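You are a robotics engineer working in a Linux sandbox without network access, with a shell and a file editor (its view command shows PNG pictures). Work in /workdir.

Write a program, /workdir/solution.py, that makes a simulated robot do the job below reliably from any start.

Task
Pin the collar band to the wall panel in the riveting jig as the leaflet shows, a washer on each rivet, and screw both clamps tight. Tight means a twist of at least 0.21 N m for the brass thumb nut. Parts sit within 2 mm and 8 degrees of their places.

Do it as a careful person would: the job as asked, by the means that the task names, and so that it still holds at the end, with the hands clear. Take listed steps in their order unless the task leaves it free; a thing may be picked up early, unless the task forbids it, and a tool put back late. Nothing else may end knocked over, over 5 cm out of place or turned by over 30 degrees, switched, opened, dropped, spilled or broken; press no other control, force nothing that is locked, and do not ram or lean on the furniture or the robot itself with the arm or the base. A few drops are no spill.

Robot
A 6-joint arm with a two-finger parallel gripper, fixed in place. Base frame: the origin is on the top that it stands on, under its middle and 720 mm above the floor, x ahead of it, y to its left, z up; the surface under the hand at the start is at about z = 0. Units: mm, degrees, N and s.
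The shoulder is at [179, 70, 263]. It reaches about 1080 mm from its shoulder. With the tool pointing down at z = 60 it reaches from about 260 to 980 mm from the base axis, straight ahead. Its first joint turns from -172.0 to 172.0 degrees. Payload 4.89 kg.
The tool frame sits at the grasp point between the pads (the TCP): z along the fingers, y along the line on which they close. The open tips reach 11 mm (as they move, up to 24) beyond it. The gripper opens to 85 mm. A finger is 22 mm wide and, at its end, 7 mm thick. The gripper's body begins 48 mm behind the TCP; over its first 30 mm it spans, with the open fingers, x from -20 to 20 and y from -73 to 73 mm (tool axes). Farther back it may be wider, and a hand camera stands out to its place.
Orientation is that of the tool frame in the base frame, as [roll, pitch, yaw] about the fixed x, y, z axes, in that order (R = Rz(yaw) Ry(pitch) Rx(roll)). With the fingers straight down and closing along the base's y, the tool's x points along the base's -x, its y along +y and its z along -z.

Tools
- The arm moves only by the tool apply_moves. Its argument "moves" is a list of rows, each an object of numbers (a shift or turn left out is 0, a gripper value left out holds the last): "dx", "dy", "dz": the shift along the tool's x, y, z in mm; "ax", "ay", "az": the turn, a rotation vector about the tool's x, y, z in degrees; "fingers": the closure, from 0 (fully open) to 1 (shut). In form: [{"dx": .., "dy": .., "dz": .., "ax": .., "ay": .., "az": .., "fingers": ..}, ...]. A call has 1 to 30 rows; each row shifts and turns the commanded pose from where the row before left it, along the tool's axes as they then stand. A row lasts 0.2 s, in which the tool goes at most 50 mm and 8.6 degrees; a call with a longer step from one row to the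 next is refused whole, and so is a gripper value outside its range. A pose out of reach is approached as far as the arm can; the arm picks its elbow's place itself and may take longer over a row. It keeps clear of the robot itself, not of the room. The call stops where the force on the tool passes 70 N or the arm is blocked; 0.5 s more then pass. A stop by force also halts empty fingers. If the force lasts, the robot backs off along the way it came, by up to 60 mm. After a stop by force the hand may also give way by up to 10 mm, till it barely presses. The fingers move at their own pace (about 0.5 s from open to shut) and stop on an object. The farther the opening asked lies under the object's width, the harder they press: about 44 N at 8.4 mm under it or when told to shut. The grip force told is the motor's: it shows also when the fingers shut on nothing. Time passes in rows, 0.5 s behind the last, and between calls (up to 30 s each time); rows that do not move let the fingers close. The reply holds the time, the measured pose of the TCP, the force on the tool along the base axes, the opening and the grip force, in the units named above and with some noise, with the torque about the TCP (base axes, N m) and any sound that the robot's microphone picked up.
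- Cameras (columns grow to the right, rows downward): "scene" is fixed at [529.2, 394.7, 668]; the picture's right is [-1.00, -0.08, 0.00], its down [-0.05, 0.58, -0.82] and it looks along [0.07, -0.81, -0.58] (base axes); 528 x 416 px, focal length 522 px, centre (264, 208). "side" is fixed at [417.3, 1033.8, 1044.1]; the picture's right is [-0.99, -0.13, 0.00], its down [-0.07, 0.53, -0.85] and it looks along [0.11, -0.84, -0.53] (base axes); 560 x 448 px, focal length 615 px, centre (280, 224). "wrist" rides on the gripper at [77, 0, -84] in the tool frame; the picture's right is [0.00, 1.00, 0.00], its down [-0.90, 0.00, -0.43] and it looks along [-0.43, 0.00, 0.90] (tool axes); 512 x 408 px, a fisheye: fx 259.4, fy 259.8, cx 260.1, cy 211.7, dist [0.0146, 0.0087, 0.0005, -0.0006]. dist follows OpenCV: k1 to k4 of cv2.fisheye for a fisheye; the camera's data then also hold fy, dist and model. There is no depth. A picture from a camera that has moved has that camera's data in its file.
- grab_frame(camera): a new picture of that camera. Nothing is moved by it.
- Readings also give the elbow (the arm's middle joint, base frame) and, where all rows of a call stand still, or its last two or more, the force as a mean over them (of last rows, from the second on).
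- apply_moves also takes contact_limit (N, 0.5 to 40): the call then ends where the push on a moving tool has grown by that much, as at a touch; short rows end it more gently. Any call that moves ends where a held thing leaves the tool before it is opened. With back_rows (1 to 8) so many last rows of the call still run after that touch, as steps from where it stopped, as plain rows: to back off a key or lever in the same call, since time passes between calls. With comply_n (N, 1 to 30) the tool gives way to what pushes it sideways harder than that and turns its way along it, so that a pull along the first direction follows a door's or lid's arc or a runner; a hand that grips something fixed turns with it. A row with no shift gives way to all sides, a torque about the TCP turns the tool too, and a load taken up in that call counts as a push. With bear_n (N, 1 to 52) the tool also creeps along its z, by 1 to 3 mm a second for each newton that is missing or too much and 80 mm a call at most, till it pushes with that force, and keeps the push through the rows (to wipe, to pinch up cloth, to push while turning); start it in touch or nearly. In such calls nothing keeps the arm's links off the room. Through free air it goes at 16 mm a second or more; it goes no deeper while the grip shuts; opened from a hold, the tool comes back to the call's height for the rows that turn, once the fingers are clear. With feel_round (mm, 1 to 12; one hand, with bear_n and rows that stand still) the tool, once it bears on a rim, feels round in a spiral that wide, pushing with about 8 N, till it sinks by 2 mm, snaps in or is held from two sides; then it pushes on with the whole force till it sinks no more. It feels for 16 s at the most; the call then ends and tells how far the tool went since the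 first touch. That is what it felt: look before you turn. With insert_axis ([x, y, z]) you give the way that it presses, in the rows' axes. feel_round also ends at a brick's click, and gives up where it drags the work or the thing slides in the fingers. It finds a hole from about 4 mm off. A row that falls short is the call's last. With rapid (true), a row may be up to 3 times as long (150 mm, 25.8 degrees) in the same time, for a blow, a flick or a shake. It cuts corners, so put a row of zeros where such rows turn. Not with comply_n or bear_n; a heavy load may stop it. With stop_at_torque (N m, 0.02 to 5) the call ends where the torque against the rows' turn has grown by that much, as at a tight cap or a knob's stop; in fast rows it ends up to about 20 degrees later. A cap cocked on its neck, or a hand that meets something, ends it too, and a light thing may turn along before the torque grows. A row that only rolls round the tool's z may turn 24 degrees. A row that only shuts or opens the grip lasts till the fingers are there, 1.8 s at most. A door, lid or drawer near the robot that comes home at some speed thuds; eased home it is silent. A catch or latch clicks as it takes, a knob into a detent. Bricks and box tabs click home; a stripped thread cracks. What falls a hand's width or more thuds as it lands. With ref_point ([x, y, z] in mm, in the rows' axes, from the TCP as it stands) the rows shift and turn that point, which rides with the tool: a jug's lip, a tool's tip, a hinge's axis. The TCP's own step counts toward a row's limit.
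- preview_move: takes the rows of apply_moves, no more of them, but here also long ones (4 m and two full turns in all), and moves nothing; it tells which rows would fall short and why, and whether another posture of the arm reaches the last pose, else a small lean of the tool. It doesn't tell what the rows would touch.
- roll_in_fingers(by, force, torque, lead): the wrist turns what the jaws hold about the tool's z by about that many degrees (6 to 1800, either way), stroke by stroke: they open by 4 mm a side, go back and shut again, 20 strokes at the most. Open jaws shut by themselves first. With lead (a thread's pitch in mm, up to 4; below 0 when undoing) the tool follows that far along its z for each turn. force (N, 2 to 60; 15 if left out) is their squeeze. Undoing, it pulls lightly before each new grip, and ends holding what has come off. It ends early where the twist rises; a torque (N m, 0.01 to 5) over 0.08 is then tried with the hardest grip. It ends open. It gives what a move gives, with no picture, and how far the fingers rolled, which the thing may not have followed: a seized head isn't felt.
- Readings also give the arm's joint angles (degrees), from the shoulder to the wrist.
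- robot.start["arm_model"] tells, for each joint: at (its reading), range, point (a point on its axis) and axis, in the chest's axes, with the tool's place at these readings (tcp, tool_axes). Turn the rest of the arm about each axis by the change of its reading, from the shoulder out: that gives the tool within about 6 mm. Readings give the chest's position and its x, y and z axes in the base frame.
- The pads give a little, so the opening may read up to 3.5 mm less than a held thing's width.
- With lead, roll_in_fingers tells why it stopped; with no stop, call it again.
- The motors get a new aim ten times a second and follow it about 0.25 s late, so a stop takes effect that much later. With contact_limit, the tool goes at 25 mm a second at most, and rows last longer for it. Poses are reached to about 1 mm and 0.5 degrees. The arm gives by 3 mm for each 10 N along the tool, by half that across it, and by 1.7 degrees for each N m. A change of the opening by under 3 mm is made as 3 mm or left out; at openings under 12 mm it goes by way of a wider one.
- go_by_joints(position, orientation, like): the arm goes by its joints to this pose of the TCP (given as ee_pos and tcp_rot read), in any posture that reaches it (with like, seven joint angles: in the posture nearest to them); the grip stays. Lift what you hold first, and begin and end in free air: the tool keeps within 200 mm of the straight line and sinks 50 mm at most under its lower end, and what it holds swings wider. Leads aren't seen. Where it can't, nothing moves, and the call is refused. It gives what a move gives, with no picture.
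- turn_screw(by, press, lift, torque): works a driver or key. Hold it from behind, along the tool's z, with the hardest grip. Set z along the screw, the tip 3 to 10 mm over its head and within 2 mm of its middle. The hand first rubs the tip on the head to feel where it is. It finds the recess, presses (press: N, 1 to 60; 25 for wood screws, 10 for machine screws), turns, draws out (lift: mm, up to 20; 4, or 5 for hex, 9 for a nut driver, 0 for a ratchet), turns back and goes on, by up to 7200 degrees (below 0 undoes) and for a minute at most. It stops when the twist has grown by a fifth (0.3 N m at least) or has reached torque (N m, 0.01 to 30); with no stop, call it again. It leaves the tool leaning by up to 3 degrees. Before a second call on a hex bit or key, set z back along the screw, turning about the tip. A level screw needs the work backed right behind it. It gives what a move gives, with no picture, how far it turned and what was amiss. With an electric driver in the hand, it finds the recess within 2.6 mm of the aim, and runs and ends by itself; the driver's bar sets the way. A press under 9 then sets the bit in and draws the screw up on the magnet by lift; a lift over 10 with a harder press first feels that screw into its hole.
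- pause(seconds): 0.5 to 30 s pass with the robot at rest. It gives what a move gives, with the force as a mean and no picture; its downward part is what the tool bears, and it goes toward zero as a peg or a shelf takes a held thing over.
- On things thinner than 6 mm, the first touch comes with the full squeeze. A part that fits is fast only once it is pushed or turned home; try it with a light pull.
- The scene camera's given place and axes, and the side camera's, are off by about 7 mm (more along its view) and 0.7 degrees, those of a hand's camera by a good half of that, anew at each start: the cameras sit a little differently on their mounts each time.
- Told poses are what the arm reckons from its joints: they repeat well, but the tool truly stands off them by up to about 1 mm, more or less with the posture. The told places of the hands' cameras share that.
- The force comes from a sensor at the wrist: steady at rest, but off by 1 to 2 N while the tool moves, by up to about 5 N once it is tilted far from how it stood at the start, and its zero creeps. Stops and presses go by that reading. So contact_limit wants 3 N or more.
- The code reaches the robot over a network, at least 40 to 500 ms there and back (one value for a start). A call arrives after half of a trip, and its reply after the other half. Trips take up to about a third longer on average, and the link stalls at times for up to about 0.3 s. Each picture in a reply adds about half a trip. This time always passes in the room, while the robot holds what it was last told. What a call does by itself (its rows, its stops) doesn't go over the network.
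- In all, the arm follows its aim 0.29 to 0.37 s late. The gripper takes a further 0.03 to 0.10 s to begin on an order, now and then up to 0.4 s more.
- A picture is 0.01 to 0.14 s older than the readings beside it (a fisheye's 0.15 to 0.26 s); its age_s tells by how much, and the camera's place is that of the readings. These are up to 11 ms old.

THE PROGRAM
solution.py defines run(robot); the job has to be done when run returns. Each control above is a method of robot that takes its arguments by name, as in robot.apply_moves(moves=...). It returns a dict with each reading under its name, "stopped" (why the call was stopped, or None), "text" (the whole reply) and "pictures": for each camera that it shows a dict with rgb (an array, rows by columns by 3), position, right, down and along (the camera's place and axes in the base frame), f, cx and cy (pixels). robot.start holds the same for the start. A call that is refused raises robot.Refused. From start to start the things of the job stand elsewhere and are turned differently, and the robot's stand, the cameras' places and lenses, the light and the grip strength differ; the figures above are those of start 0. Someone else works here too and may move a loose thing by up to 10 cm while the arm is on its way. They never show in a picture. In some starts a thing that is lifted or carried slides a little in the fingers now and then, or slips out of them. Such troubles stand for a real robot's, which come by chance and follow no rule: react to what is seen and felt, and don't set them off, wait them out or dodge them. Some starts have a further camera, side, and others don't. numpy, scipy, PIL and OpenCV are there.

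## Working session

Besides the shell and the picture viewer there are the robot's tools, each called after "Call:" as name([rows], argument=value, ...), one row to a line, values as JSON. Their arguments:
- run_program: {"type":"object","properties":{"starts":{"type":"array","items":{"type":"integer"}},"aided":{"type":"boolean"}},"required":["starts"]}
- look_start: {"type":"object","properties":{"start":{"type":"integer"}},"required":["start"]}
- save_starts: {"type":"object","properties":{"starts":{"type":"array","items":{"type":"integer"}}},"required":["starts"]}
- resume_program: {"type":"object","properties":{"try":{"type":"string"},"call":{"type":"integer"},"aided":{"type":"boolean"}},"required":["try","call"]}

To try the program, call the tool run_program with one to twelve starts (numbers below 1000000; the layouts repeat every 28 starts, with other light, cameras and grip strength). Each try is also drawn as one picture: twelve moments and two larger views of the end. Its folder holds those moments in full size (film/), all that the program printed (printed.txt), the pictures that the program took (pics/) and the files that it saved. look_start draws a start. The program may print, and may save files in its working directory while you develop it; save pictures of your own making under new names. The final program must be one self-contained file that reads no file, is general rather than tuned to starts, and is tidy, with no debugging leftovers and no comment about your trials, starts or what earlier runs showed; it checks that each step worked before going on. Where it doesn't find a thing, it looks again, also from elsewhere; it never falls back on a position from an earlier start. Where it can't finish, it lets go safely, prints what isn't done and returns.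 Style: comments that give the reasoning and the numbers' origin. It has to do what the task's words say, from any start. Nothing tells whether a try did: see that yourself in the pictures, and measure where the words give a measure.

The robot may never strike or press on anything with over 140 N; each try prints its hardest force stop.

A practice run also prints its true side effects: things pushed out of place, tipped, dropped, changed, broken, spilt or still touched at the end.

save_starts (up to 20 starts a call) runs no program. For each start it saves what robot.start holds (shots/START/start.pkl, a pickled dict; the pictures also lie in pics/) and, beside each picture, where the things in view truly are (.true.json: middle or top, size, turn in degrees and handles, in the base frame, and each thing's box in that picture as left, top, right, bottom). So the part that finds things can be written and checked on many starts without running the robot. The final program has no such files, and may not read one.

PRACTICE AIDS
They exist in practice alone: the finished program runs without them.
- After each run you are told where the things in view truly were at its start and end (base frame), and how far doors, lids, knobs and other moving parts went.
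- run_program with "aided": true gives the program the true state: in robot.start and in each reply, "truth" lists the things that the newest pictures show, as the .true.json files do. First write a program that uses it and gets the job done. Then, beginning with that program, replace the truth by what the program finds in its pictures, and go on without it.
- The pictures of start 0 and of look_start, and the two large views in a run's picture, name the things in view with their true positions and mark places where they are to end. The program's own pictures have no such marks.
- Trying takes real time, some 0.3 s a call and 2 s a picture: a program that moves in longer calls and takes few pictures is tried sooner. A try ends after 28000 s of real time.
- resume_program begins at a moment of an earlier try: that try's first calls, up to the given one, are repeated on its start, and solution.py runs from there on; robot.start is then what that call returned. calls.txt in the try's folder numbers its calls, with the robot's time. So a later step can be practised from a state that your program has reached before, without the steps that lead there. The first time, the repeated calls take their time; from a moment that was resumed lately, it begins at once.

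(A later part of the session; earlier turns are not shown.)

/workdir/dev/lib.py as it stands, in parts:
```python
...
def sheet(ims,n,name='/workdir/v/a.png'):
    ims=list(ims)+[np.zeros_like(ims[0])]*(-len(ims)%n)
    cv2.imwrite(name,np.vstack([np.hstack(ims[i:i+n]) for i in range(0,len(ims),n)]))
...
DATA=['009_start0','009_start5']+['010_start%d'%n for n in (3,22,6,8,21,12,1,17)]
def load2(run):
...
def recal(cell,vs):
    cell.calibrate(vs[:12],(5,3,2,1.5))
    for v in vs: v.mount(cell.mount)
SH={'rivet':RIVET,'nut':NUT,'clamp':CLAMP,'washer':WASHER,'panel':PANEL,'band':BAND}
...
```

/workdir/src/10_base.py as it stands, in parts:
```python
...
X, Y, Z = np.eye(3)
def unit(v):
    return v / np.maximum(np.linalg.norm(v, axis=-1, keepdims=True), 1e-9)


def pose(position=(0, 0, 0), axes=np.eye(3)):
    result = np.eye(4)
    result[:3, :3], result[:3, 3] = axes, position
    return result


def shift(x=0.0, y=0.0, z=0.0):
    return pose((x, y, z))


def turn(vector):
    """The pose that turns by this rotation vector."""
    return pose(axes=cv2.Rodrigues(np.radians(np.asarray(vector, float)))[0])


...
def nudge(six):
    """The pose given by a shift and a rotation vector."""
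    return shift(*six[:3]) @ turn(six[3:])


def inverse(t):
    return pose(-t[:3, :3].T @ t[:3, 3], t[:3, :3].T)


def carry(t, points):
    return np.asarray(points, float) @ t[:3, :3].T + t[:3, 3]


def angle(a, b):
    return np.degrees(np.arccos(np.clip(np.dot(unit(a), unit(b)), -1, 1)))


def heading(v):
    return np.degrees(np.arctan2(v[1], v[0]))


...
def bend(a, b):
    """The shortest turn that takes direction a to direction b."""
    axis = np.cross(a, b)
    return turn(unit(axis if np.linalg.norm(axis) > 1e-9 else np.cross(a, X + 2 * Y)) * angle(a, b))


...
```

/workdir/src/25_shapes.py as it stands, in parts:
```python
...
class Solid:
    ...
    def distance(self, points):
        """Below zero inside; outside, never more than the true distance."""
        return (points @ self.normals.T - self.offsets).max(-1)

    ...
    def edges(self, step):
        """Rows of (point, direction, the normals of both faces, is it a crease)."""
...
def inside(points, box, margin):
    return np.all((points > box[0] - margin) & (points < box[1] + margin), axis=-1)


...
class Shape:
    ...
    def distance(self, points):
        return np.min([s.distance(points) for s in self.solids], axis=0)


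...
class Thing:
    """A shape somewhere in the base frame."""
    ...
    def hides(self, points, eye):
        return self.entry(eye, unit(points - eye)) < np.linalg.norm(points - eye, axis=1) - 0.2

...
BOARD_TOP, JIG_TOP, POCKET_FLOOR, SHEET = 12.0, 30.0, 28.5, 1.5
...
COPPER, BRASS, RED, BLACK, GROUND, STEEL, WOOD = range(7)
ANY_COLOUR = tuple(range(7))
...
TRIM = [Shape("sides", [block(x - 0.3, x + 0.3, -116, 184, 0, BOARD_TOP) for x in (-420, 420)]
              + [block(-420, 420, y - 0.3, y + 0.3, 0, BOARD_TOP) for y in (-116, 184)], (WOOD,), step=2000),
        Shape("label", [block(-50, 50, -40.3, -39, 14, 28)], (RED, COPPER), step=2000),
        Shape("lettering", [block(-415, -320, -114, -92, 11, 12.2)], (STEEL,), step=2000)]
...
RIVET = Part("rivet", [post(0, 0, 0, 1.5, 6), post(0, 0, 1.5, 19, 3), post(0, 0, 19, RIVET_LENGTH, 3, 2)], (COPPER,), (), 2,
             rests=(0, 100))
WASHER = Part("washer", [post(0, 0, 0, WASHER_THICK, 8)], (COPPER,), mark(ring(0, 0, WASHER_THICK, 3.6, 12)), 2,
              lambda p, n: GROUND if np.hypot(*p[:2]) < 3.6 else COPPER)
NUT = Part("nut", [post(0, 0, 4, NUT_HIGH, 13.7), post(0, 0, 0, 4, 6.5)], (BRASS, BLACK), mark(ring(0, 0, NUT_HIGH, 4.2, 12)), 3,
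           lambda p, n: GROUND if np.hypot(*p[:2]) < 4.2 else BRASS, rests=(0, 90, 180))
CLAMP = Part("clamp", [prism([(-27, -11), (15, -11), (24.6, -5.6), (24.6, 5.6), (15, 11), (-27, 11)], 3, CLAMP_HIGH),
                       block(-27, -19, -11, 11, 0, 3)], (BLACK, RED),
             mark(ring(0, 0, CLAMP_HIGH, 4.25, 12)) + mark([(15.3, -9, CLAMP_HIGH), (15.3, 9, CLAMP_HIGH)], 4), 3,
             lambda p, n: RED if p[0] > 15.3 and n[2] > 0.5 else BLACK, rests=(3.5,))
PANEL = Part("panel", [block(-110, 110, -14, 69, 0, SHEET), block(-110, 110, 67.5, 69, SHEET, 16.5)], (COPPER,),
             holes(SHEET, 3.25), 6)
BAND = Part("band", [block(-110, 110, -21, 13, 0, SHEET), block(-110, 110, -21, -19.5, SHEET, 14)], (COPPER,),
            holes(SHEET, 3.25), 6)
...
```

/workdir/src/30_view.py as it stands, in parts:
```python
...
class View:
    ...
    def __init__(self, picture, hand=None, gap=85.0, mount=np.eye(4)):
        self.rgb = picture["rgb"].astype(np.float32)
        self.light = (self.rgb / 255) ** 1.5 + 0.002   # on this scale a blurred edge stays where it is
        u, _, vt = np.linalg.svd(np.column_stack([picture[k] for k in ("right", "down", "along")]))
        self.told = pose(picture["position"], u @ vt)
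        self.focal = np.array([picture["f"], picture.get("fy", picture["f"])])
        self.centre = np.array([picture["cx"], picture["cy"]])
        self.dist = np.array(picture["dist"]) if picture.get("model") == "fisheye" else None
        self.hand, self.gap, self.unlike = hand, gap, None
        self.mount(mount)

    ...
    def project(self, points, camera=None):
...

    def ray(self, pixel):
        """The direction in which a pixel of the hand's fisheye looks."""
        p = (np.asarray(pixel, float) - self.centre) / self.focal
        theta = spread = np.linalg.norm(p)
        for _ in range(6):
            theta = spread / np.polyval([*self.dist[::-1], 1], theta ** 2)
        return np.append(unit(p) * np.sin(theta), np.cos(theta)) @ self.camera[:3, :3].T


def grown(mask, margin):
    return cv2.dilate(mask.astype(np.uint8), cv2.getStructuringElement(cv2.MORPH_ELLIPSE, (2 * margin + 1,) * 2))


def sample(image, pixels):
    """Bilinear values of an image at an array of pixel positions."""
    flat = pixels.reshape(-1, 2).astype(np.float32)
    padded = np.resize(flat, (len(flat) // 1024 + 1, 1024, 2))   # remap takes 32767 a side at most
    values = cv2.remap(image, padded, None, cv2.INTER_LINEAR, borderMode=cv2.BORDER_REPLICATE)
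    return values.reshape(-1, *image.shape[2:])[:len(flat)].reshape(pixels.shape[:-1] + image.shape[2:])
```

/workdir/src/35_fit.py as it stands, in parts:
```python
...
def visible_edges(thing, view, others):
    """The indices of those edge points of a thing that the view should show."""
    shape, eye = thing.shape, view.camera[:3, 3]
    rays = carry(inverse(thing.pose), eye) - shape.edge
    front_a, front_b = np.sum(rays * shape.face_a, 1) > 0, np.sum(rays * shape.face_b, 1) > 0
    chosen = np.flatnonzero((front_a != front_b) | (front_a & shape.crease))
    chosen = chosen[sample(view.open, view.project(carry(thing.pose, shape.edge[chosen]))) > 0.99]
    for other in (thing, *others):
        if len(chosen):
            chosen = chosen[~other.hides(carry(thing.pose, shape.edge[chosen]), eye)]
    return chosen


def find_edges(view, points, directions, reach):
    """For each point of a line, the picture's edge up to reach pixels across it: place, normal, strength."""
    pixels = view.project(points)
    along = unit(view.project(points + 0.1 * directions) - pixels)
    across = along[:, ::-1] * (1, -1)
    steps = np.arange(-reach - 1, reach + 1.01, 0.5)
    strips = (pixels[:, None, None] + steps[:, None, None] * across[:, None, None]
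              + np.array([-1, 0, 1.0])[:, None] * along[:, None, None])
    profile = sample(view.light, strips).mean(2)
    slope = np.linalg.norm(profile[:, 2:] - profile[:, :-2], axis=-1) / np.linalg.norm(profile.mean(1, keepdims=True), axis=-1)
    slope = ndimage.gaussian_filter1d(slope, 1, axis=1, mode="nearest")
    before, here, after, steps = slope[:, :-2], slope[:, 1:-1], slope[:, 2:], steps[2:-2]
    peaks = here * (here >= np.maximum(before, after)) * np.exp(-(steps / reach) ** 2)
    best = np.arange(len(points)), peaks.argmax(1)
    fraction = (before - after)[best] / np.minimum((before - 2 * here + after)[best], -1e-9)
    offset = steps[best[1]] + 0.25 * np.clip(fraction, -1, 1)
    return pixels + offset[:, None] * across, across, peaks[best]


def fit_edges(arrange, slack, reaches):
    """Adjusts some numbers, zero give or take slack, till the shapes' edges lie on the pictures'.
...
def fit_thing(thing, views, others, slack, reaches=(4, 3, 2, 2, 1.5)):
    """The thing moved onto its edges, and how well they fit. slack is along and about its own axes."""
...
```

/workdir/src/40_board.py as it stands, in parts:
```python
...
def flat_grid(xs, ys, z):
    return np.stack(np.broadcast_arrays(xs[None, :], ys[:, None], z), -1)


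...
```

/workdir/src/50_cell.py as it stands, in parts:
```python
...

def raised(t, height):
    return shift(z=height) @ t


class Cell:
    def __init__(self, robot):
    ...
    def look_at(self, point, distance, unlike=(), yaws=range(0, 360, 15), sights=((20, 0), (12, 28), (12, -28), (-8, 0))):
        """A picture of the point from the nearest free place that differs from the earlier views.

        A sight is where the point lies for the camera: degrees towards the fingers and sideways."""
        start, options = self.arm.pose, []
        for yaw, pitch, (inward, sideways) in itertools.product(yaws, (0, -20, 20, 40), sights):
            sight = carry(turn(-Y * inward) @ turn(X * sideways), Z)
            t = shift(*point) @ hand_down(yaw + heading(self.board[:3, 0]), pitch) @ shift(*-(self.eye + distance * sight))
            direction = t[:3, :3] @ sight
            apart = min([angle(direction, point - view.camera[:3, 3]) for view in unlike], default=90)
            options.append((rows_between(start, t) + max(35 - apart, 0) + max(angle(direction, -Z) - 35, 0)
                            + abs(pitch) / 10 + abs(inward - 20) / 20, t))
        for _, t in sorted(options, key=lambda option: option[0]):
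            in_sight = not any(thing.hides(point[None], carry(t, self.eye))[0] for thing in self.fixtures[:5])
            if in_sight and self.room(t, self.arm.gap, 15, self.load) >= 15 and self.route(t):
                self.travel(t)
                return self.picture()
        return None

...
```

View /workdir/v/a.png

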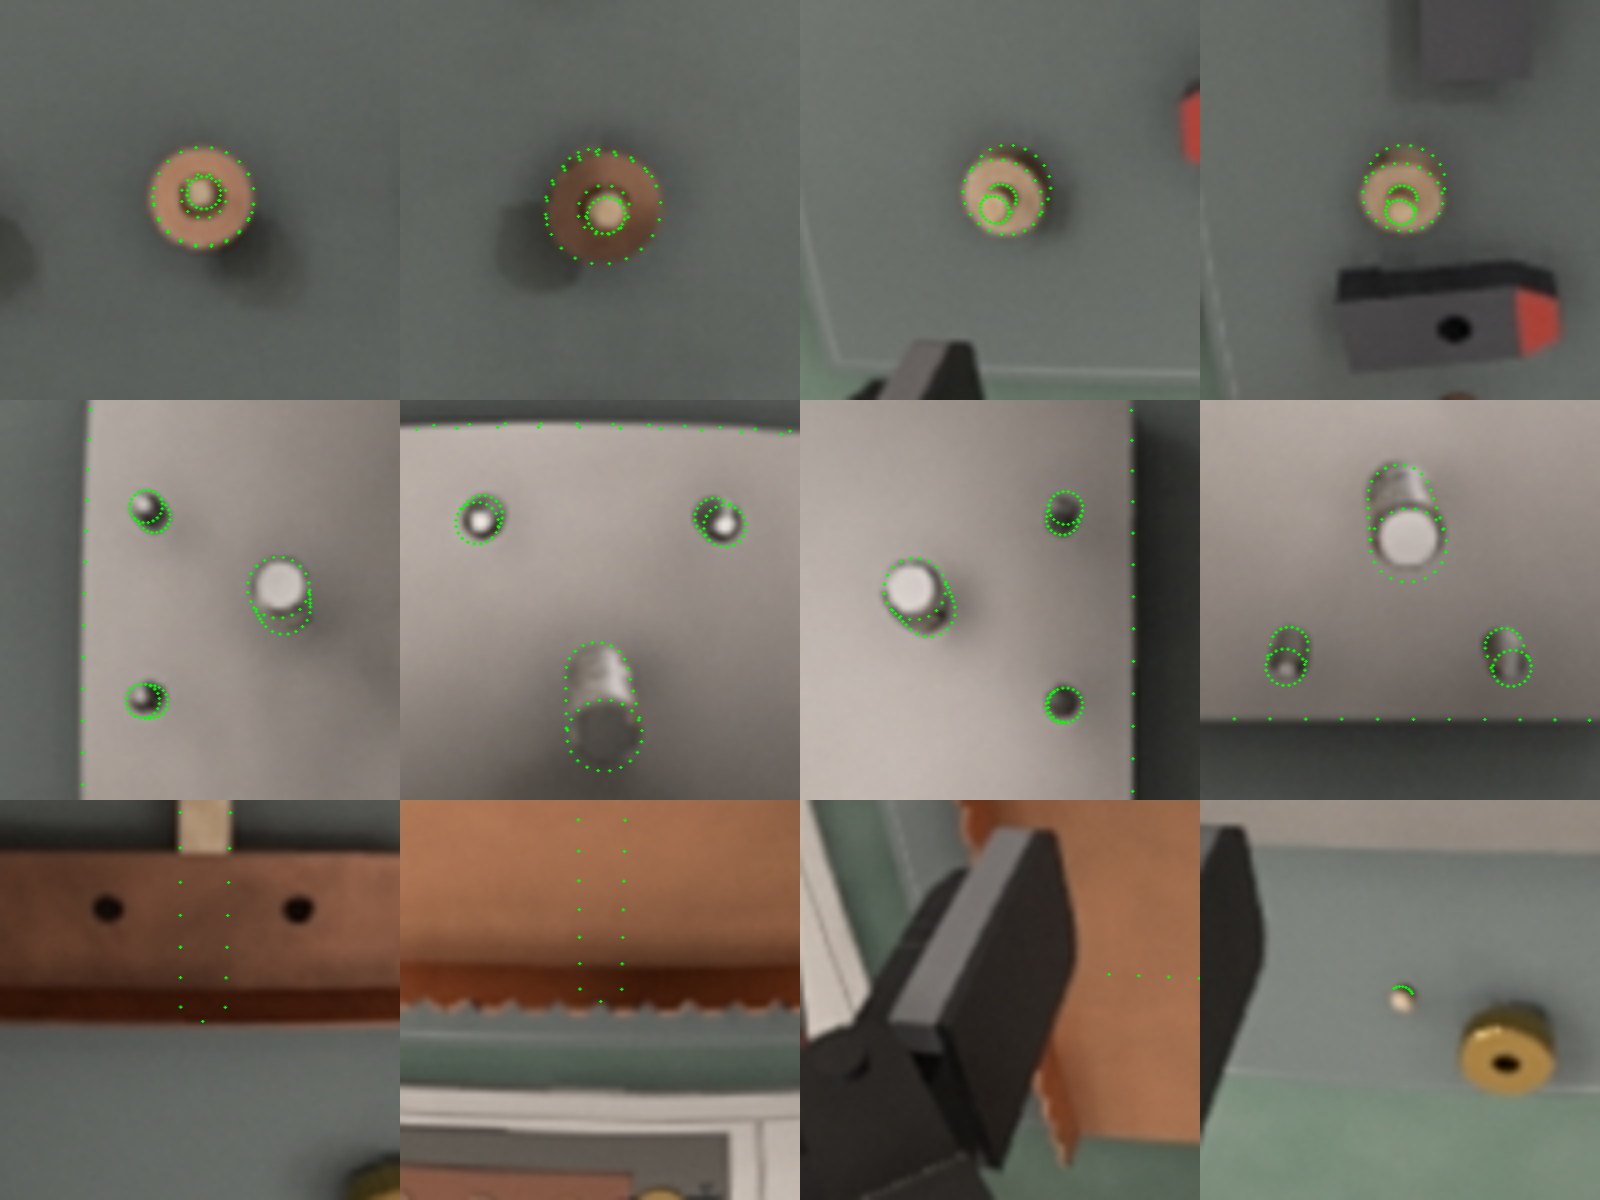

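```bash
cd /workdir && python3 - <<'E'
p='src/30_view.py';s=open(p).read()
a=s.index('    def ray(self');b=s.index('def grown')
s=s[:a]+'''    def rays(self, pixels):
        """The directions in which pixels of the hand's fisheye look."""
        p = (pixels - self.centre) / self.focal
        theta = spread = np.linalg.norm(p, axis=-1, keepdims=True)
        for _ in range(4):
            theta = spread / np.polyval([*self.dist[::-1], 1], theta ** 2)
        return np.concatenate([unit(p) * np.sin(theta), np.cos(theta)], -1) @ self.camera[:3, :3].T

    def shows(self, points, things):
        seen = sample(self.open, self.project(points)) > 0.99
        for thing in things:
            if seen.any():
                seen[seen] = ~thing.hides(points[seen], self.eye)
        return seen


'''+s[b:]
s=s.replace("self.hand, self.gap, self.unlike = hand, gap, None","self.hand, self.gap, self.tint = hand, gap, None")
open(p,'w').write(s)
p='src/35_fit.py';s=open(p).read()
a=s.index('    shape, eye = thing.shape');b=s.index('def find_edges')
s=s[:a]+'''    shape = thing.shape
    rays = carry(inverse(thing.pose), view.eye) - shape.edge
    front_a, front_b = np.sum(rays * shape.face_a, 1) > 0, np.sum(rays * shape.face_b, 1) > 0
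    chosen = np.flatnonzero((front_a != front_b) | (front_a & shape.crease))
    return chosen[view.shows(carry(thing.pose, shape.edge[chosen]), (thing, *others))]


'''+s[b:]
open(p,'w').write(s)
p='src/50_cell.py';s=open(p).read()
s=s.replace("view.camera[:3, 3]","view.eye")
open(p,'w').write(s)
E
cat > src/45_parts.py <<'E'


# ---------------------------------------------------------------------------
# Finding loose parts: colour says roughly where and how they lie, edges say exactly
# ---------------------------------------------------------------------------

# A tint is log(R/G), log(B/G) and log(G), each less the board's, which takes out the light and the
# camera's cast. Each material's pixels lie along lines between two tints, within a range of
# brightness; glare draws the metals towards white, and deep shadow has no tint at all.
TINTS = [(COPPER, (0.21, -0.15), (0.44, -0.28), -2.0, 1.5), (COPPER, (0.04, 0.06), (0.21, -0.15), 0.42, 1.5),
         (BRASS, (0.16, -0.32), (0.28, -0.60), -2.0, 1.5), (BRASS, (0.08, 0.02), (0.16, -0.32), 0.5, 1.5),
         (RED, (0.45, -0.02), (1.00, -0.14), -2.0, 0.5),
         (BLACK, (0.05, 0.05), (0.30, 0.02), -3.0, 0.0), (BLACK, (0.00, 0.00), (0.06, 0.06), -3.0, -0.9),
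         (GROUND, (0.00, 0.00), (-0.10, -0.08), -0.7, 0.5),
         (STEEL, (0.00, 0.00), (0.12, -0.04), -1.5, 1.5), (STEEL, (0.03, 0.07), (0.10, -0.02), 0.2, 1.5),
         (WOOD, (0.00, 0.00), (0.24, -0.21), -1.5, 1.5)]


def take_tint(view, board, things):
    """Works out a view's tints, from the colour that the bare board has in it."""
    spots = carry(board, flat_grid(np.arange(-410, 411, 8.0), np.arange(-105, 176, 8.0), BOARD_TOP).reshape(-1, 3))
    spots = spots[view.shows(spots, things)]
    smooth = cv2.GaussianBlur(view.rgb, (0, 0), 0.7)
    grey = np.median(sample(smooth, view.project(spots)), 0) if len(spots) > 10 else np.median(smooth[view.open > 0], 0)
    r, g, b = np.moveaxis(np.log((smooth / grey + 0.07) / 1.07), -1, 0)
    view.tint = np.stack([r - g, b - g, g], -1).astype(np.float32)


def evidence(view, rays, things):
    """For a grid of rays: the depth of what is known, and how far (-1 to 1) each colour shows beyond that."""
    pixels = view.project(view.eye + rays)
    a, b, bright = np.moveaxis(sample(view.tint, pixels), -1, 0)
    unlike = np.full((len(ANY_COLOUR), *a.shape), np.inf, np.float32)
    for colour, (a0, b0), (a1, b1), low, high in TINTS:
        k = np.clip(((a - a0) * (a1 - a0) + (b - b0) * (b1 - b0)) / ((a1 - a0) ** 2 + (b1 - b0) ** 2), 0, 1)
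        off = np.hypot(a - a0 - k * (a1 - a0), b - b0 - k * (b1 - b0)) + 0.3 * np.abs(bright - np.clip(bright, low, high))
        unlike[colour] = np.minimum(unlike[colour], off)
    depth, expected = np.full(a.shape, np.inf), unlike[GROUND]
    for thing in things:
        entry = thing.entry(view.eye, rays.reshape(-1, 3)).reshape(a.shape)
        depth = np.minimum(depth, entry)
        if thing.shape.colours and np.isfinite(entry).any():
            expected = np.where(grown(np.isfinite(entry), 2), np.minimum(expected, unlike[list(thing.shape.colours)].min(0)), expected)
    own = unlike[:GROUND]
    shown = np.clip(1.5 * (expected - own) / (expected + own + 0.02) - (own - own.min(0)) / 0.05, -1, 1)
    is_open = sample(view.open, pixels) > 0.99
    return depth * is_open, np.concatenate([shown, -shown[:BLACK].max(0, keepdims=True)]) * is_open


def blobs(view, things):
    """Patches of unexplained colour: (the shapes that it may be, about where, area in square mm)."""
    rays = view.rays(flat_grid(*[np.arange(0, n, 2.0) for n in view.open.shape[::-1]], 0.0)[..., :2])
    depth, shown = evidence(view, rays, things)
    for colour, least, shapes in ((COPPER, 25, (RIVET, WASHER)), (BRASS, 100, (NUT,)), (BLACK, 150, (CLAMP,))):
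        mask = (shown[colour] > 0.4) & (depth < 450) & (rays[..., 2] < -0.45)
        labels, count = ndimage.label(mask | (colour == BLACK) & (shown[RED] > 0.4) & (depth < 450))
        for label, window in enumerate(ndimage.find_objects(labels), 1):
            pixels = labels[window] == label
            far, ray = np.median(depth[window][pixels]), unit(rays[window][pixels].mean(0))
            area = pixels.sum() * (2 * far / view.focal[0]) ** 2
            if area > least:
                yield (PANEL, BAND) if colour == COPPER and area > 900 else shapes, view.eye + ray * (far - 6), area


class Patch:
    """The evidence round a point, as a small pinhole picture in which many poses are quickly scored."""

    SIZE = 96

    def __init__(self, view, point, radius, things):
        self.camera = pose(view.eye, bend(Z, point - view.eye)[:3, :3])
        self.focal = self.SIZE / 2 * np.linalg.norm(point - view.eye) / radius
        rays = unit(flat_grid(*[np.arange(self.SIZE) - self.SIZE / 2 + 0.5] * 2, self.focal))
        depth, shown = evidence(view, rays @ self.camera[:3, :3].T, things)
        self.depth = (depth * rays[..., 2]).astype(np.float32)
        self.depth[[0, -1]] = self.depth[:, [0, -1]] = 0
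        self.shown = shown.astype(np.float32)

    def score(self, shape, places, axes):
        """For each pose of the shape's middle: the evidence under its skin, and the area in view."""
        axes = (self.camera[:3, :3].T @ axes).astype(np.float32)
        places = carry(inverse(self.camera), places).astype(np.float32)
        x, y, z = np.moveaxis(axes @ (shape.skin - shape.middle).T.astype(np.float32) + places[..., None], 1, 0)
        facing = np.maximum(-(unit(places)[:, None] @ axes)[:, 0] @ shape.normal.T.astype(np.float32), 0)
        row, column = (np.clip(v * (self.focal / z) + self.SIZE / 2, 0, self.SIZE - 1).astype(np.intp) for v in (y, x))
        cell = row * self.SIZE + column
        facing *= z < self.depth.ravel()[cell] + 2
        return np.array([np.sum(facing * self.shown.ravel()[cell + shape.paint * self.SIZE ** 2], 1), facing.sum(1)]) * shape.area


def search_pose(shape, patches, seed, level):
    """The pose near the seed that covers most of the shape's colours and least else: score, share, thing.

    Each way of resting is tried by itself, and last any tilt, which has to do clearly better."""
    random = np.random.default_rng(0)
    results = []
    for rest in (*shape.rests, None):
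        if rest is None:
            axes = np.concatenate([Rotation.random(500 * (shape.radius < 50), random).as_matrix(), [r[2].pose[:3, :3] for r in results]])
            places = np.vstack([seed + random.normal(0, 3, (len(axes) - len(results), 3)), [r[2].middle for r in results]])
        else:
            axes = Rotation.from_euler("yz", [(rest, yaw) for yaw in random.uniform(0, 360, 600)], degrees=True).as_matrix()
            places = seed + random.normal(0, 1, (600, 3)) * (4 + shape.radius / 6, 4 + shape.radius / 6, 3)
        for spread in (2 + shape.radius / 8) * 0.74 ** np.arange(11 if rest is None else 9):
            score, area = np.sum([patch.score(shape, places, axes) for patch in patches], axis=0)
            lowest = places[:, 2] + (axes[:, 2] @ (shape.corners - shape.middle).T).min(1)
            # A faint pull towards the surface settles what a single view leaves open.
            best = np.argsort(0.1 * shape.radius * np.abs(lowest - level) - score)[:20]
            found = Thing(shape, pose(places[best[0]], axes[best[0]]) @ shift(*-shape.middle))
            result = score[best[0]] * (0.92 if rest is None else 0.97 if rest > 10 else 1), score[best[0]] / (area[best[0]] + 1), found
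            steps = random.normal(0, spread, (20, 14, 6)) * (np.arange(14) > 0)[:, None]
            twists = steps[..., 3:].reshape(-1, 3) / shape.radius * ((1.5, 1.5, 1.5) if rest is None else (0, 0, 1.5))
            places = (places[best, None] + steps[..., :3]).reshape(-1, 3)
            axes = Rotation.from_rotvec(twists).as_matrix() @ np.repeat(axes[best], 14, 0)
        results.append(result)
    return max(results, key=lambda result: result[0])


def unspun(thing):
    """A round part's spin can't be seen; this takes the one that leaves its y axis level."""
    if not thing.shape.round:
        return thing
    up = thing.pose[:3, 2]
    return Thing(thing.shape, shift(*thing.pose[:3, 3]) @ turn(Z * heading(up)) @ turn(Y * thing.tilt))


def tops_under(thing, others):
    """The heights of the level tops under a thing."""
    spots = carry(thing.pose, thing.shape.middle + 0.6 * (thing.shape.edge - thing.shape.middle))
    return [carry(other.pose, s.high)[:, 2].mean() for other in others if other.tilt < 1 and other.shape not in TRIM
            for s in other.shape.solids
            if np.any(s.distance(carry(inverse(other.pose), spots) * (1, 1, 0) + (0, 0, s.box[1][2])) < 0.5)]


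def refine(thing, views, others):
    """Fits a part to its edges. One that nearly rests on a level top is taken to rest there."""
    shape = thing.shape
    spin = 0 if shape.round else 6
    reaches = (4, 3, 2, 1.5) if shape.radius < 50 else (10, 6, 4, 3, 2, 1.5)
    free, free_share = fit_thing(thing, views, others, (2, 2, 2, 5, 5, spin), reaches)
    free = unspun(free)
    for rest in shape.rests:
        lying = turn(Z * heading(free.pose[:3, 2 if 45 < rest < 135 else 0])) @ turn(Y * rest)
        resting = shift(*free.middle) @ lying @ shift(*-shape.middle)
        lowest = carry(resting, shape.corners)[:, 2].min()
        drop = min((lowest - top for top in tops_under(Thing(shape, resting), others)), key=abs, default=np.inf)
        if angle(lying[:3, 2], free.pose[:3, 2]) < (20 if shape is WASHER else 8) and abs(drop) < 2:
            flat, share = fit_level(Thing(shape, raised(resting, -drop)), views, others)
            if share > free_share - 0.08:
                return flat, share, True
    return free, free_share, False


def fit_level(thing, views, others, reaches=(3, 2, 1.5)):
    """Fits a thing that may only slide and turn on the level."""
    def moved(n):
        return Thing(thing.shape, shift(*thing.middle) @ nudge(n) @ shift(*-thing.middle) @ thing.pose)

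    upright = thing.shape.round and abs(thing.pose[2, 2]) > 0.99
    numbers, shares = fit_edges(lambda n: [(moved(n), v, v.camera, others) for v in views],
                                (2, 2, 0, 0, 0, 0 if upright else 5), reaches)
    return moved(numbers), np.mean(shares)


def find_parts(views, known, wanted):
    """The parts that the views show beside the known things, at places for which wanted() holds."""
    found, tried = [], []
    for view in views:
        for shapes, seed, _ in sorted(blobs(view, known + found), key=lambda blob: -blob[2]):
            if not wanted(seed) or any(s is shapes[0] and np.linalg.norm(seed - p) < 6 for s, p in tried):
                continue
            tried.append((shapes[0], seed))
            near = sorted((v for v in views if v.shows(seed[None] + 4 * Z, known)[0] or v is view),
                          key=lambda v: np.linalg.norm(v.eye - seed))[:4]
            patches = [Patch(v, seed, 1.5 * shapes[0].radius + 16, known + found) for v in near]
            level = seed[2] - min(thing.entry(seed, -Z[None])[0] for thing in known)
            score, share, thing = max((search_pose(shape, patches, seed, level) for shape in shapes), key=lambda r: r[0])
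            if share > 0.35 and score > 0.1 * 160 * thing.shape.area:
                thing, edge_share, rests = refine(thing, near, [t for t in known + found if t.shape not in TRIM])
                thing.info = (round(score), round(share, 2), round(edge_share, 2), rests, len(near))
                found.append(thing)
    return found
E
python3 - <<'E'
p='/workdir/src/50_cell.py';s=open(p).read()
s=s.replace('''def raised(t, height):
    return shift(z=height) @ t


''','')
open(p,'w').write(s)
p='/workdir/src/10_base.py';s=open(p).read()
s=s.replace('''def turn(vector):''','''def raised(t, height):
    return shift(z=height) @ t


def turn(vector):''')
open(p,'w').write(s)
E
cat > tmp.py <<'E'
exec(open('dev/lib.py').read())
d,cell,vs=load2(DATA[0]);recal(cell,vs)
known=cell.fixtures+[Thing(s,cell.board) for s in TRIM]
ims=[]
for v in [vs[i] for i in (0,4,7,8,11,14)]:
    take_tint(v,cell.board,known)
    rays = v.rays(flat_grid(*[np.arange(0, n, 1.0) for n in v.open.shape[::-1]], 0.0)[..., :2])
    depth,shown=evidence(v,rays,known)
    col=np.array([[0,128,255],[0,255,255],[0,0,255],[255,100,100]])
    im=(np.clip(shown[:4],0,1)[...,None]*col[:,None,None]).sum(0)+40*(shown[0]>-.3)[...,None]
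    ims.append(im.clip(0,255).astype(np.uint8))
sheet(ims,3)
E
python3 tmp.py
```

```text
/workdir/src/45_parts.py:47: RuntimeWarning: invalid value encountered in multiply
  return depth * is_open, np.concatenate([shown, -shown[:BLACK].max(0, keepdims=True)]) * is_open
```

View /workdir/v/a.png

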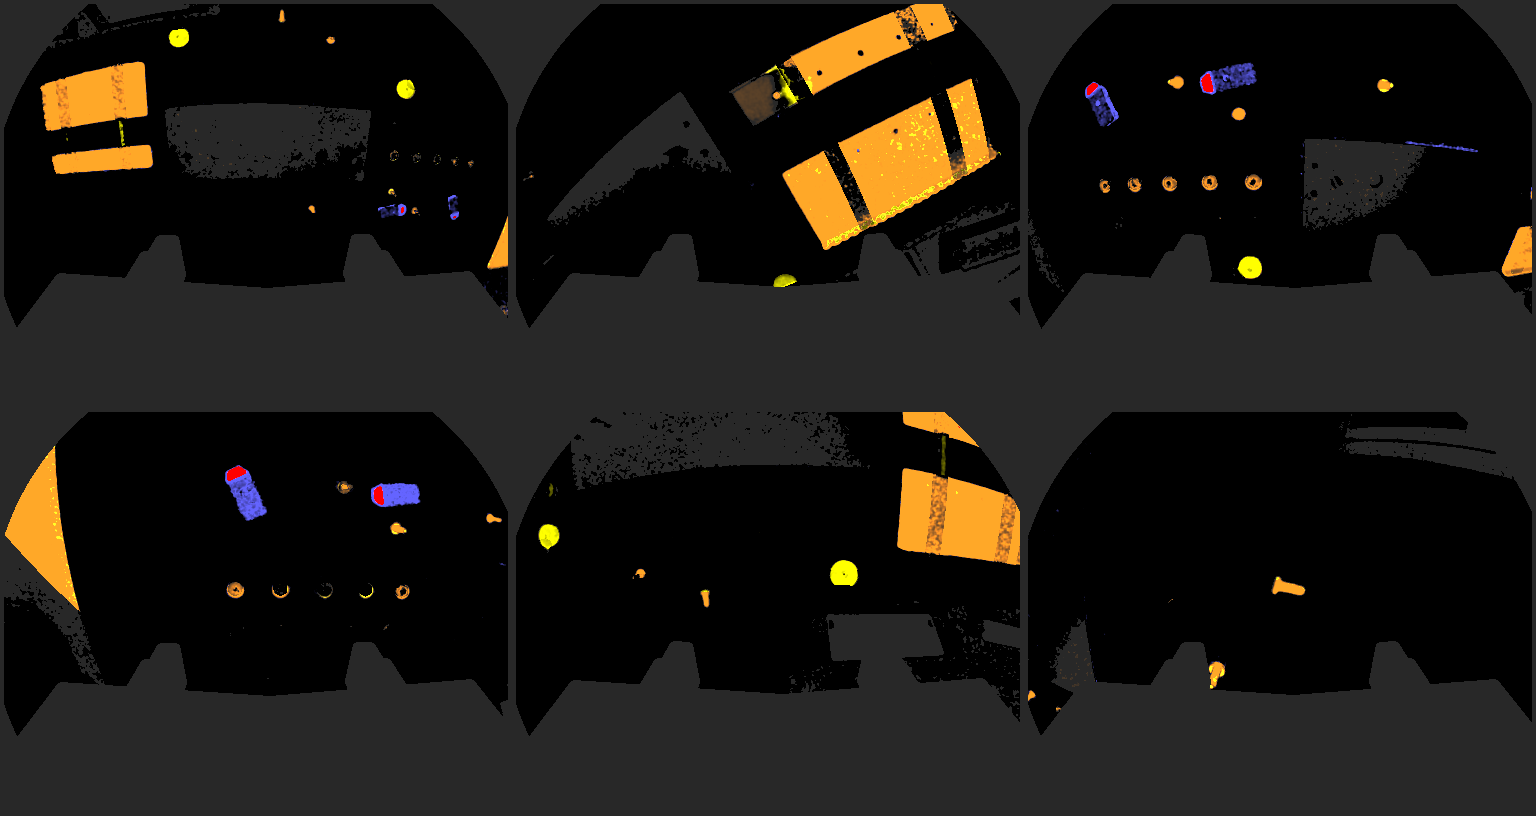

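```bash
cd /workdir && python3 - <<'E'
p='/workdir/src/45_parts.py';s=open(p).read()
s=s.replace('''(COPPER, (0.04, 0.06), (0.21, -0.15), 0.42, 1.5),
''','''(COPPER, (0.04, 0.06), (0.21, -0.15), 0.42, 1.5),
         (COPPER, (0.07, -0.04), (0.20, -0.21), 0.42, 1.5),
''')
s=s.replace("own = unlike[:GROUND]\n","own = np.maximum(unlike[:GROUND] - 0.012, 0)\n")
s=s.replace("return depth * is_open,","return np.where(is_open, depth, 0),")
open(p,'w').write(s)
E
cat >> dev/lib.py <<'E'
def report(found,truth,cell,d,only=None):
    out=[];left=list(found)
    for t in truth:
        k=t['name'].split()[-1]
        if k not in SH or (only and not only(t)): continue
        c=carry(cell.board@inverse(d['B']),t['centre'])
        m=[f for f in left if f.shape.name==k and np.linalg.norm(f.middle-c)<12]
        if not m: out.append(f"MISSED {k} {t['centre']} tilt {t['tilt']}");continue
        f=m[0];left.remove(f);e=f.middle-c
        if np.abs(e).max()>1.6 or abs(f.tilt-t['tilt'])>4 or (t['tilt']<4 and not f.info[3]): out.append(f"{k} {t['centre']} err {np.round(e,1)} tilt {f.tilt:.0f}/{t['tilt']} {f.info}")
    return out+[f"EXTRA {f.shape.name} {np.round(carry(inverse(cell.board),f.middle))} {f.info}" for f in left]
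E
cat > tmp.py <<'E'
exec(open('dev/lib.py').read())
import time
for run in DATA:
    d,cell,vs=load2(run);recal(cell,vs)
    known=cell.fixtures+[Thing(s,cell.board) for s in TRIM]
    t=time.time()
    for v in vs[:12]: take_tint(v,cell.board,known)
    found=find_parts(vs[1:12],known,lambda p:inside(carry(inverse(cell.board),p),((-560,-280,-5),(560,340,70)),np.zeros(3)))
    print(run,len(found),round(time.time()-t,1),'min share',np.round(min(f.info[1] for f in found),2));print('\n'.join('   '+s for s in report(found,d['truth'],cell,d)))
E
python3 tmp.py 2>&1 | sed 's/np.float[0-9]*//g'
```

```text
Traceback (most recent call last):
  File "/workdir/tmp.py", line 8, in <module>
    found=find_parts(vs[1:12],known,lambda p:inside(carry(inverse(cell.board),p),((-560,-280,-5),(560,340,70)),np.zeros(3)))
  File "/workdir/src/45_parts.py", line 178, in find_parts
    score, share, thing = max((search_pose(shape, patches, seed, level) for shape in shapes), key=lambda r: r[0])
                          ~~~^^^^^^^^^^^^^^^^^^^^^^^^^^^^^^^^^^^^^^^^^^^^^^^^^^^^^^^^^^^^^^^^^^^^^^^^^^^^^^^^^^^^
  File "/workdir/src/45_parts.py", line 178, in <genexpr>
    score, share, thing = max((search_pose(shape, patches, seed, level) for shape in shapes), key=lambda r: r[0])
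                               ~~~~~~~~~~~^^^^^^^^^^^^^^^^^^^^^^^^^^^^^
  File "/workdir/src/45_parts.py", line 115, in search_pose
    axes = Rotation.from_rotvec(twists).as_matrix() @ np.repeat(axes[best], 14, 0)
           ~~~~~~~~~~~~~~~~~~~~~~~~~~~~~~~~~~~~~~~~~^~~~~~~~~~~~~~~~~~~~~~~~~~~~~~
ValueError: operands could not be broadcast together with remapped shapes [original->remapped]: (280,3,3)->(280,newaxis,newaxis) (14,3,3)->(14,newaxis,newaxis)  and requested shape (3,3)
```

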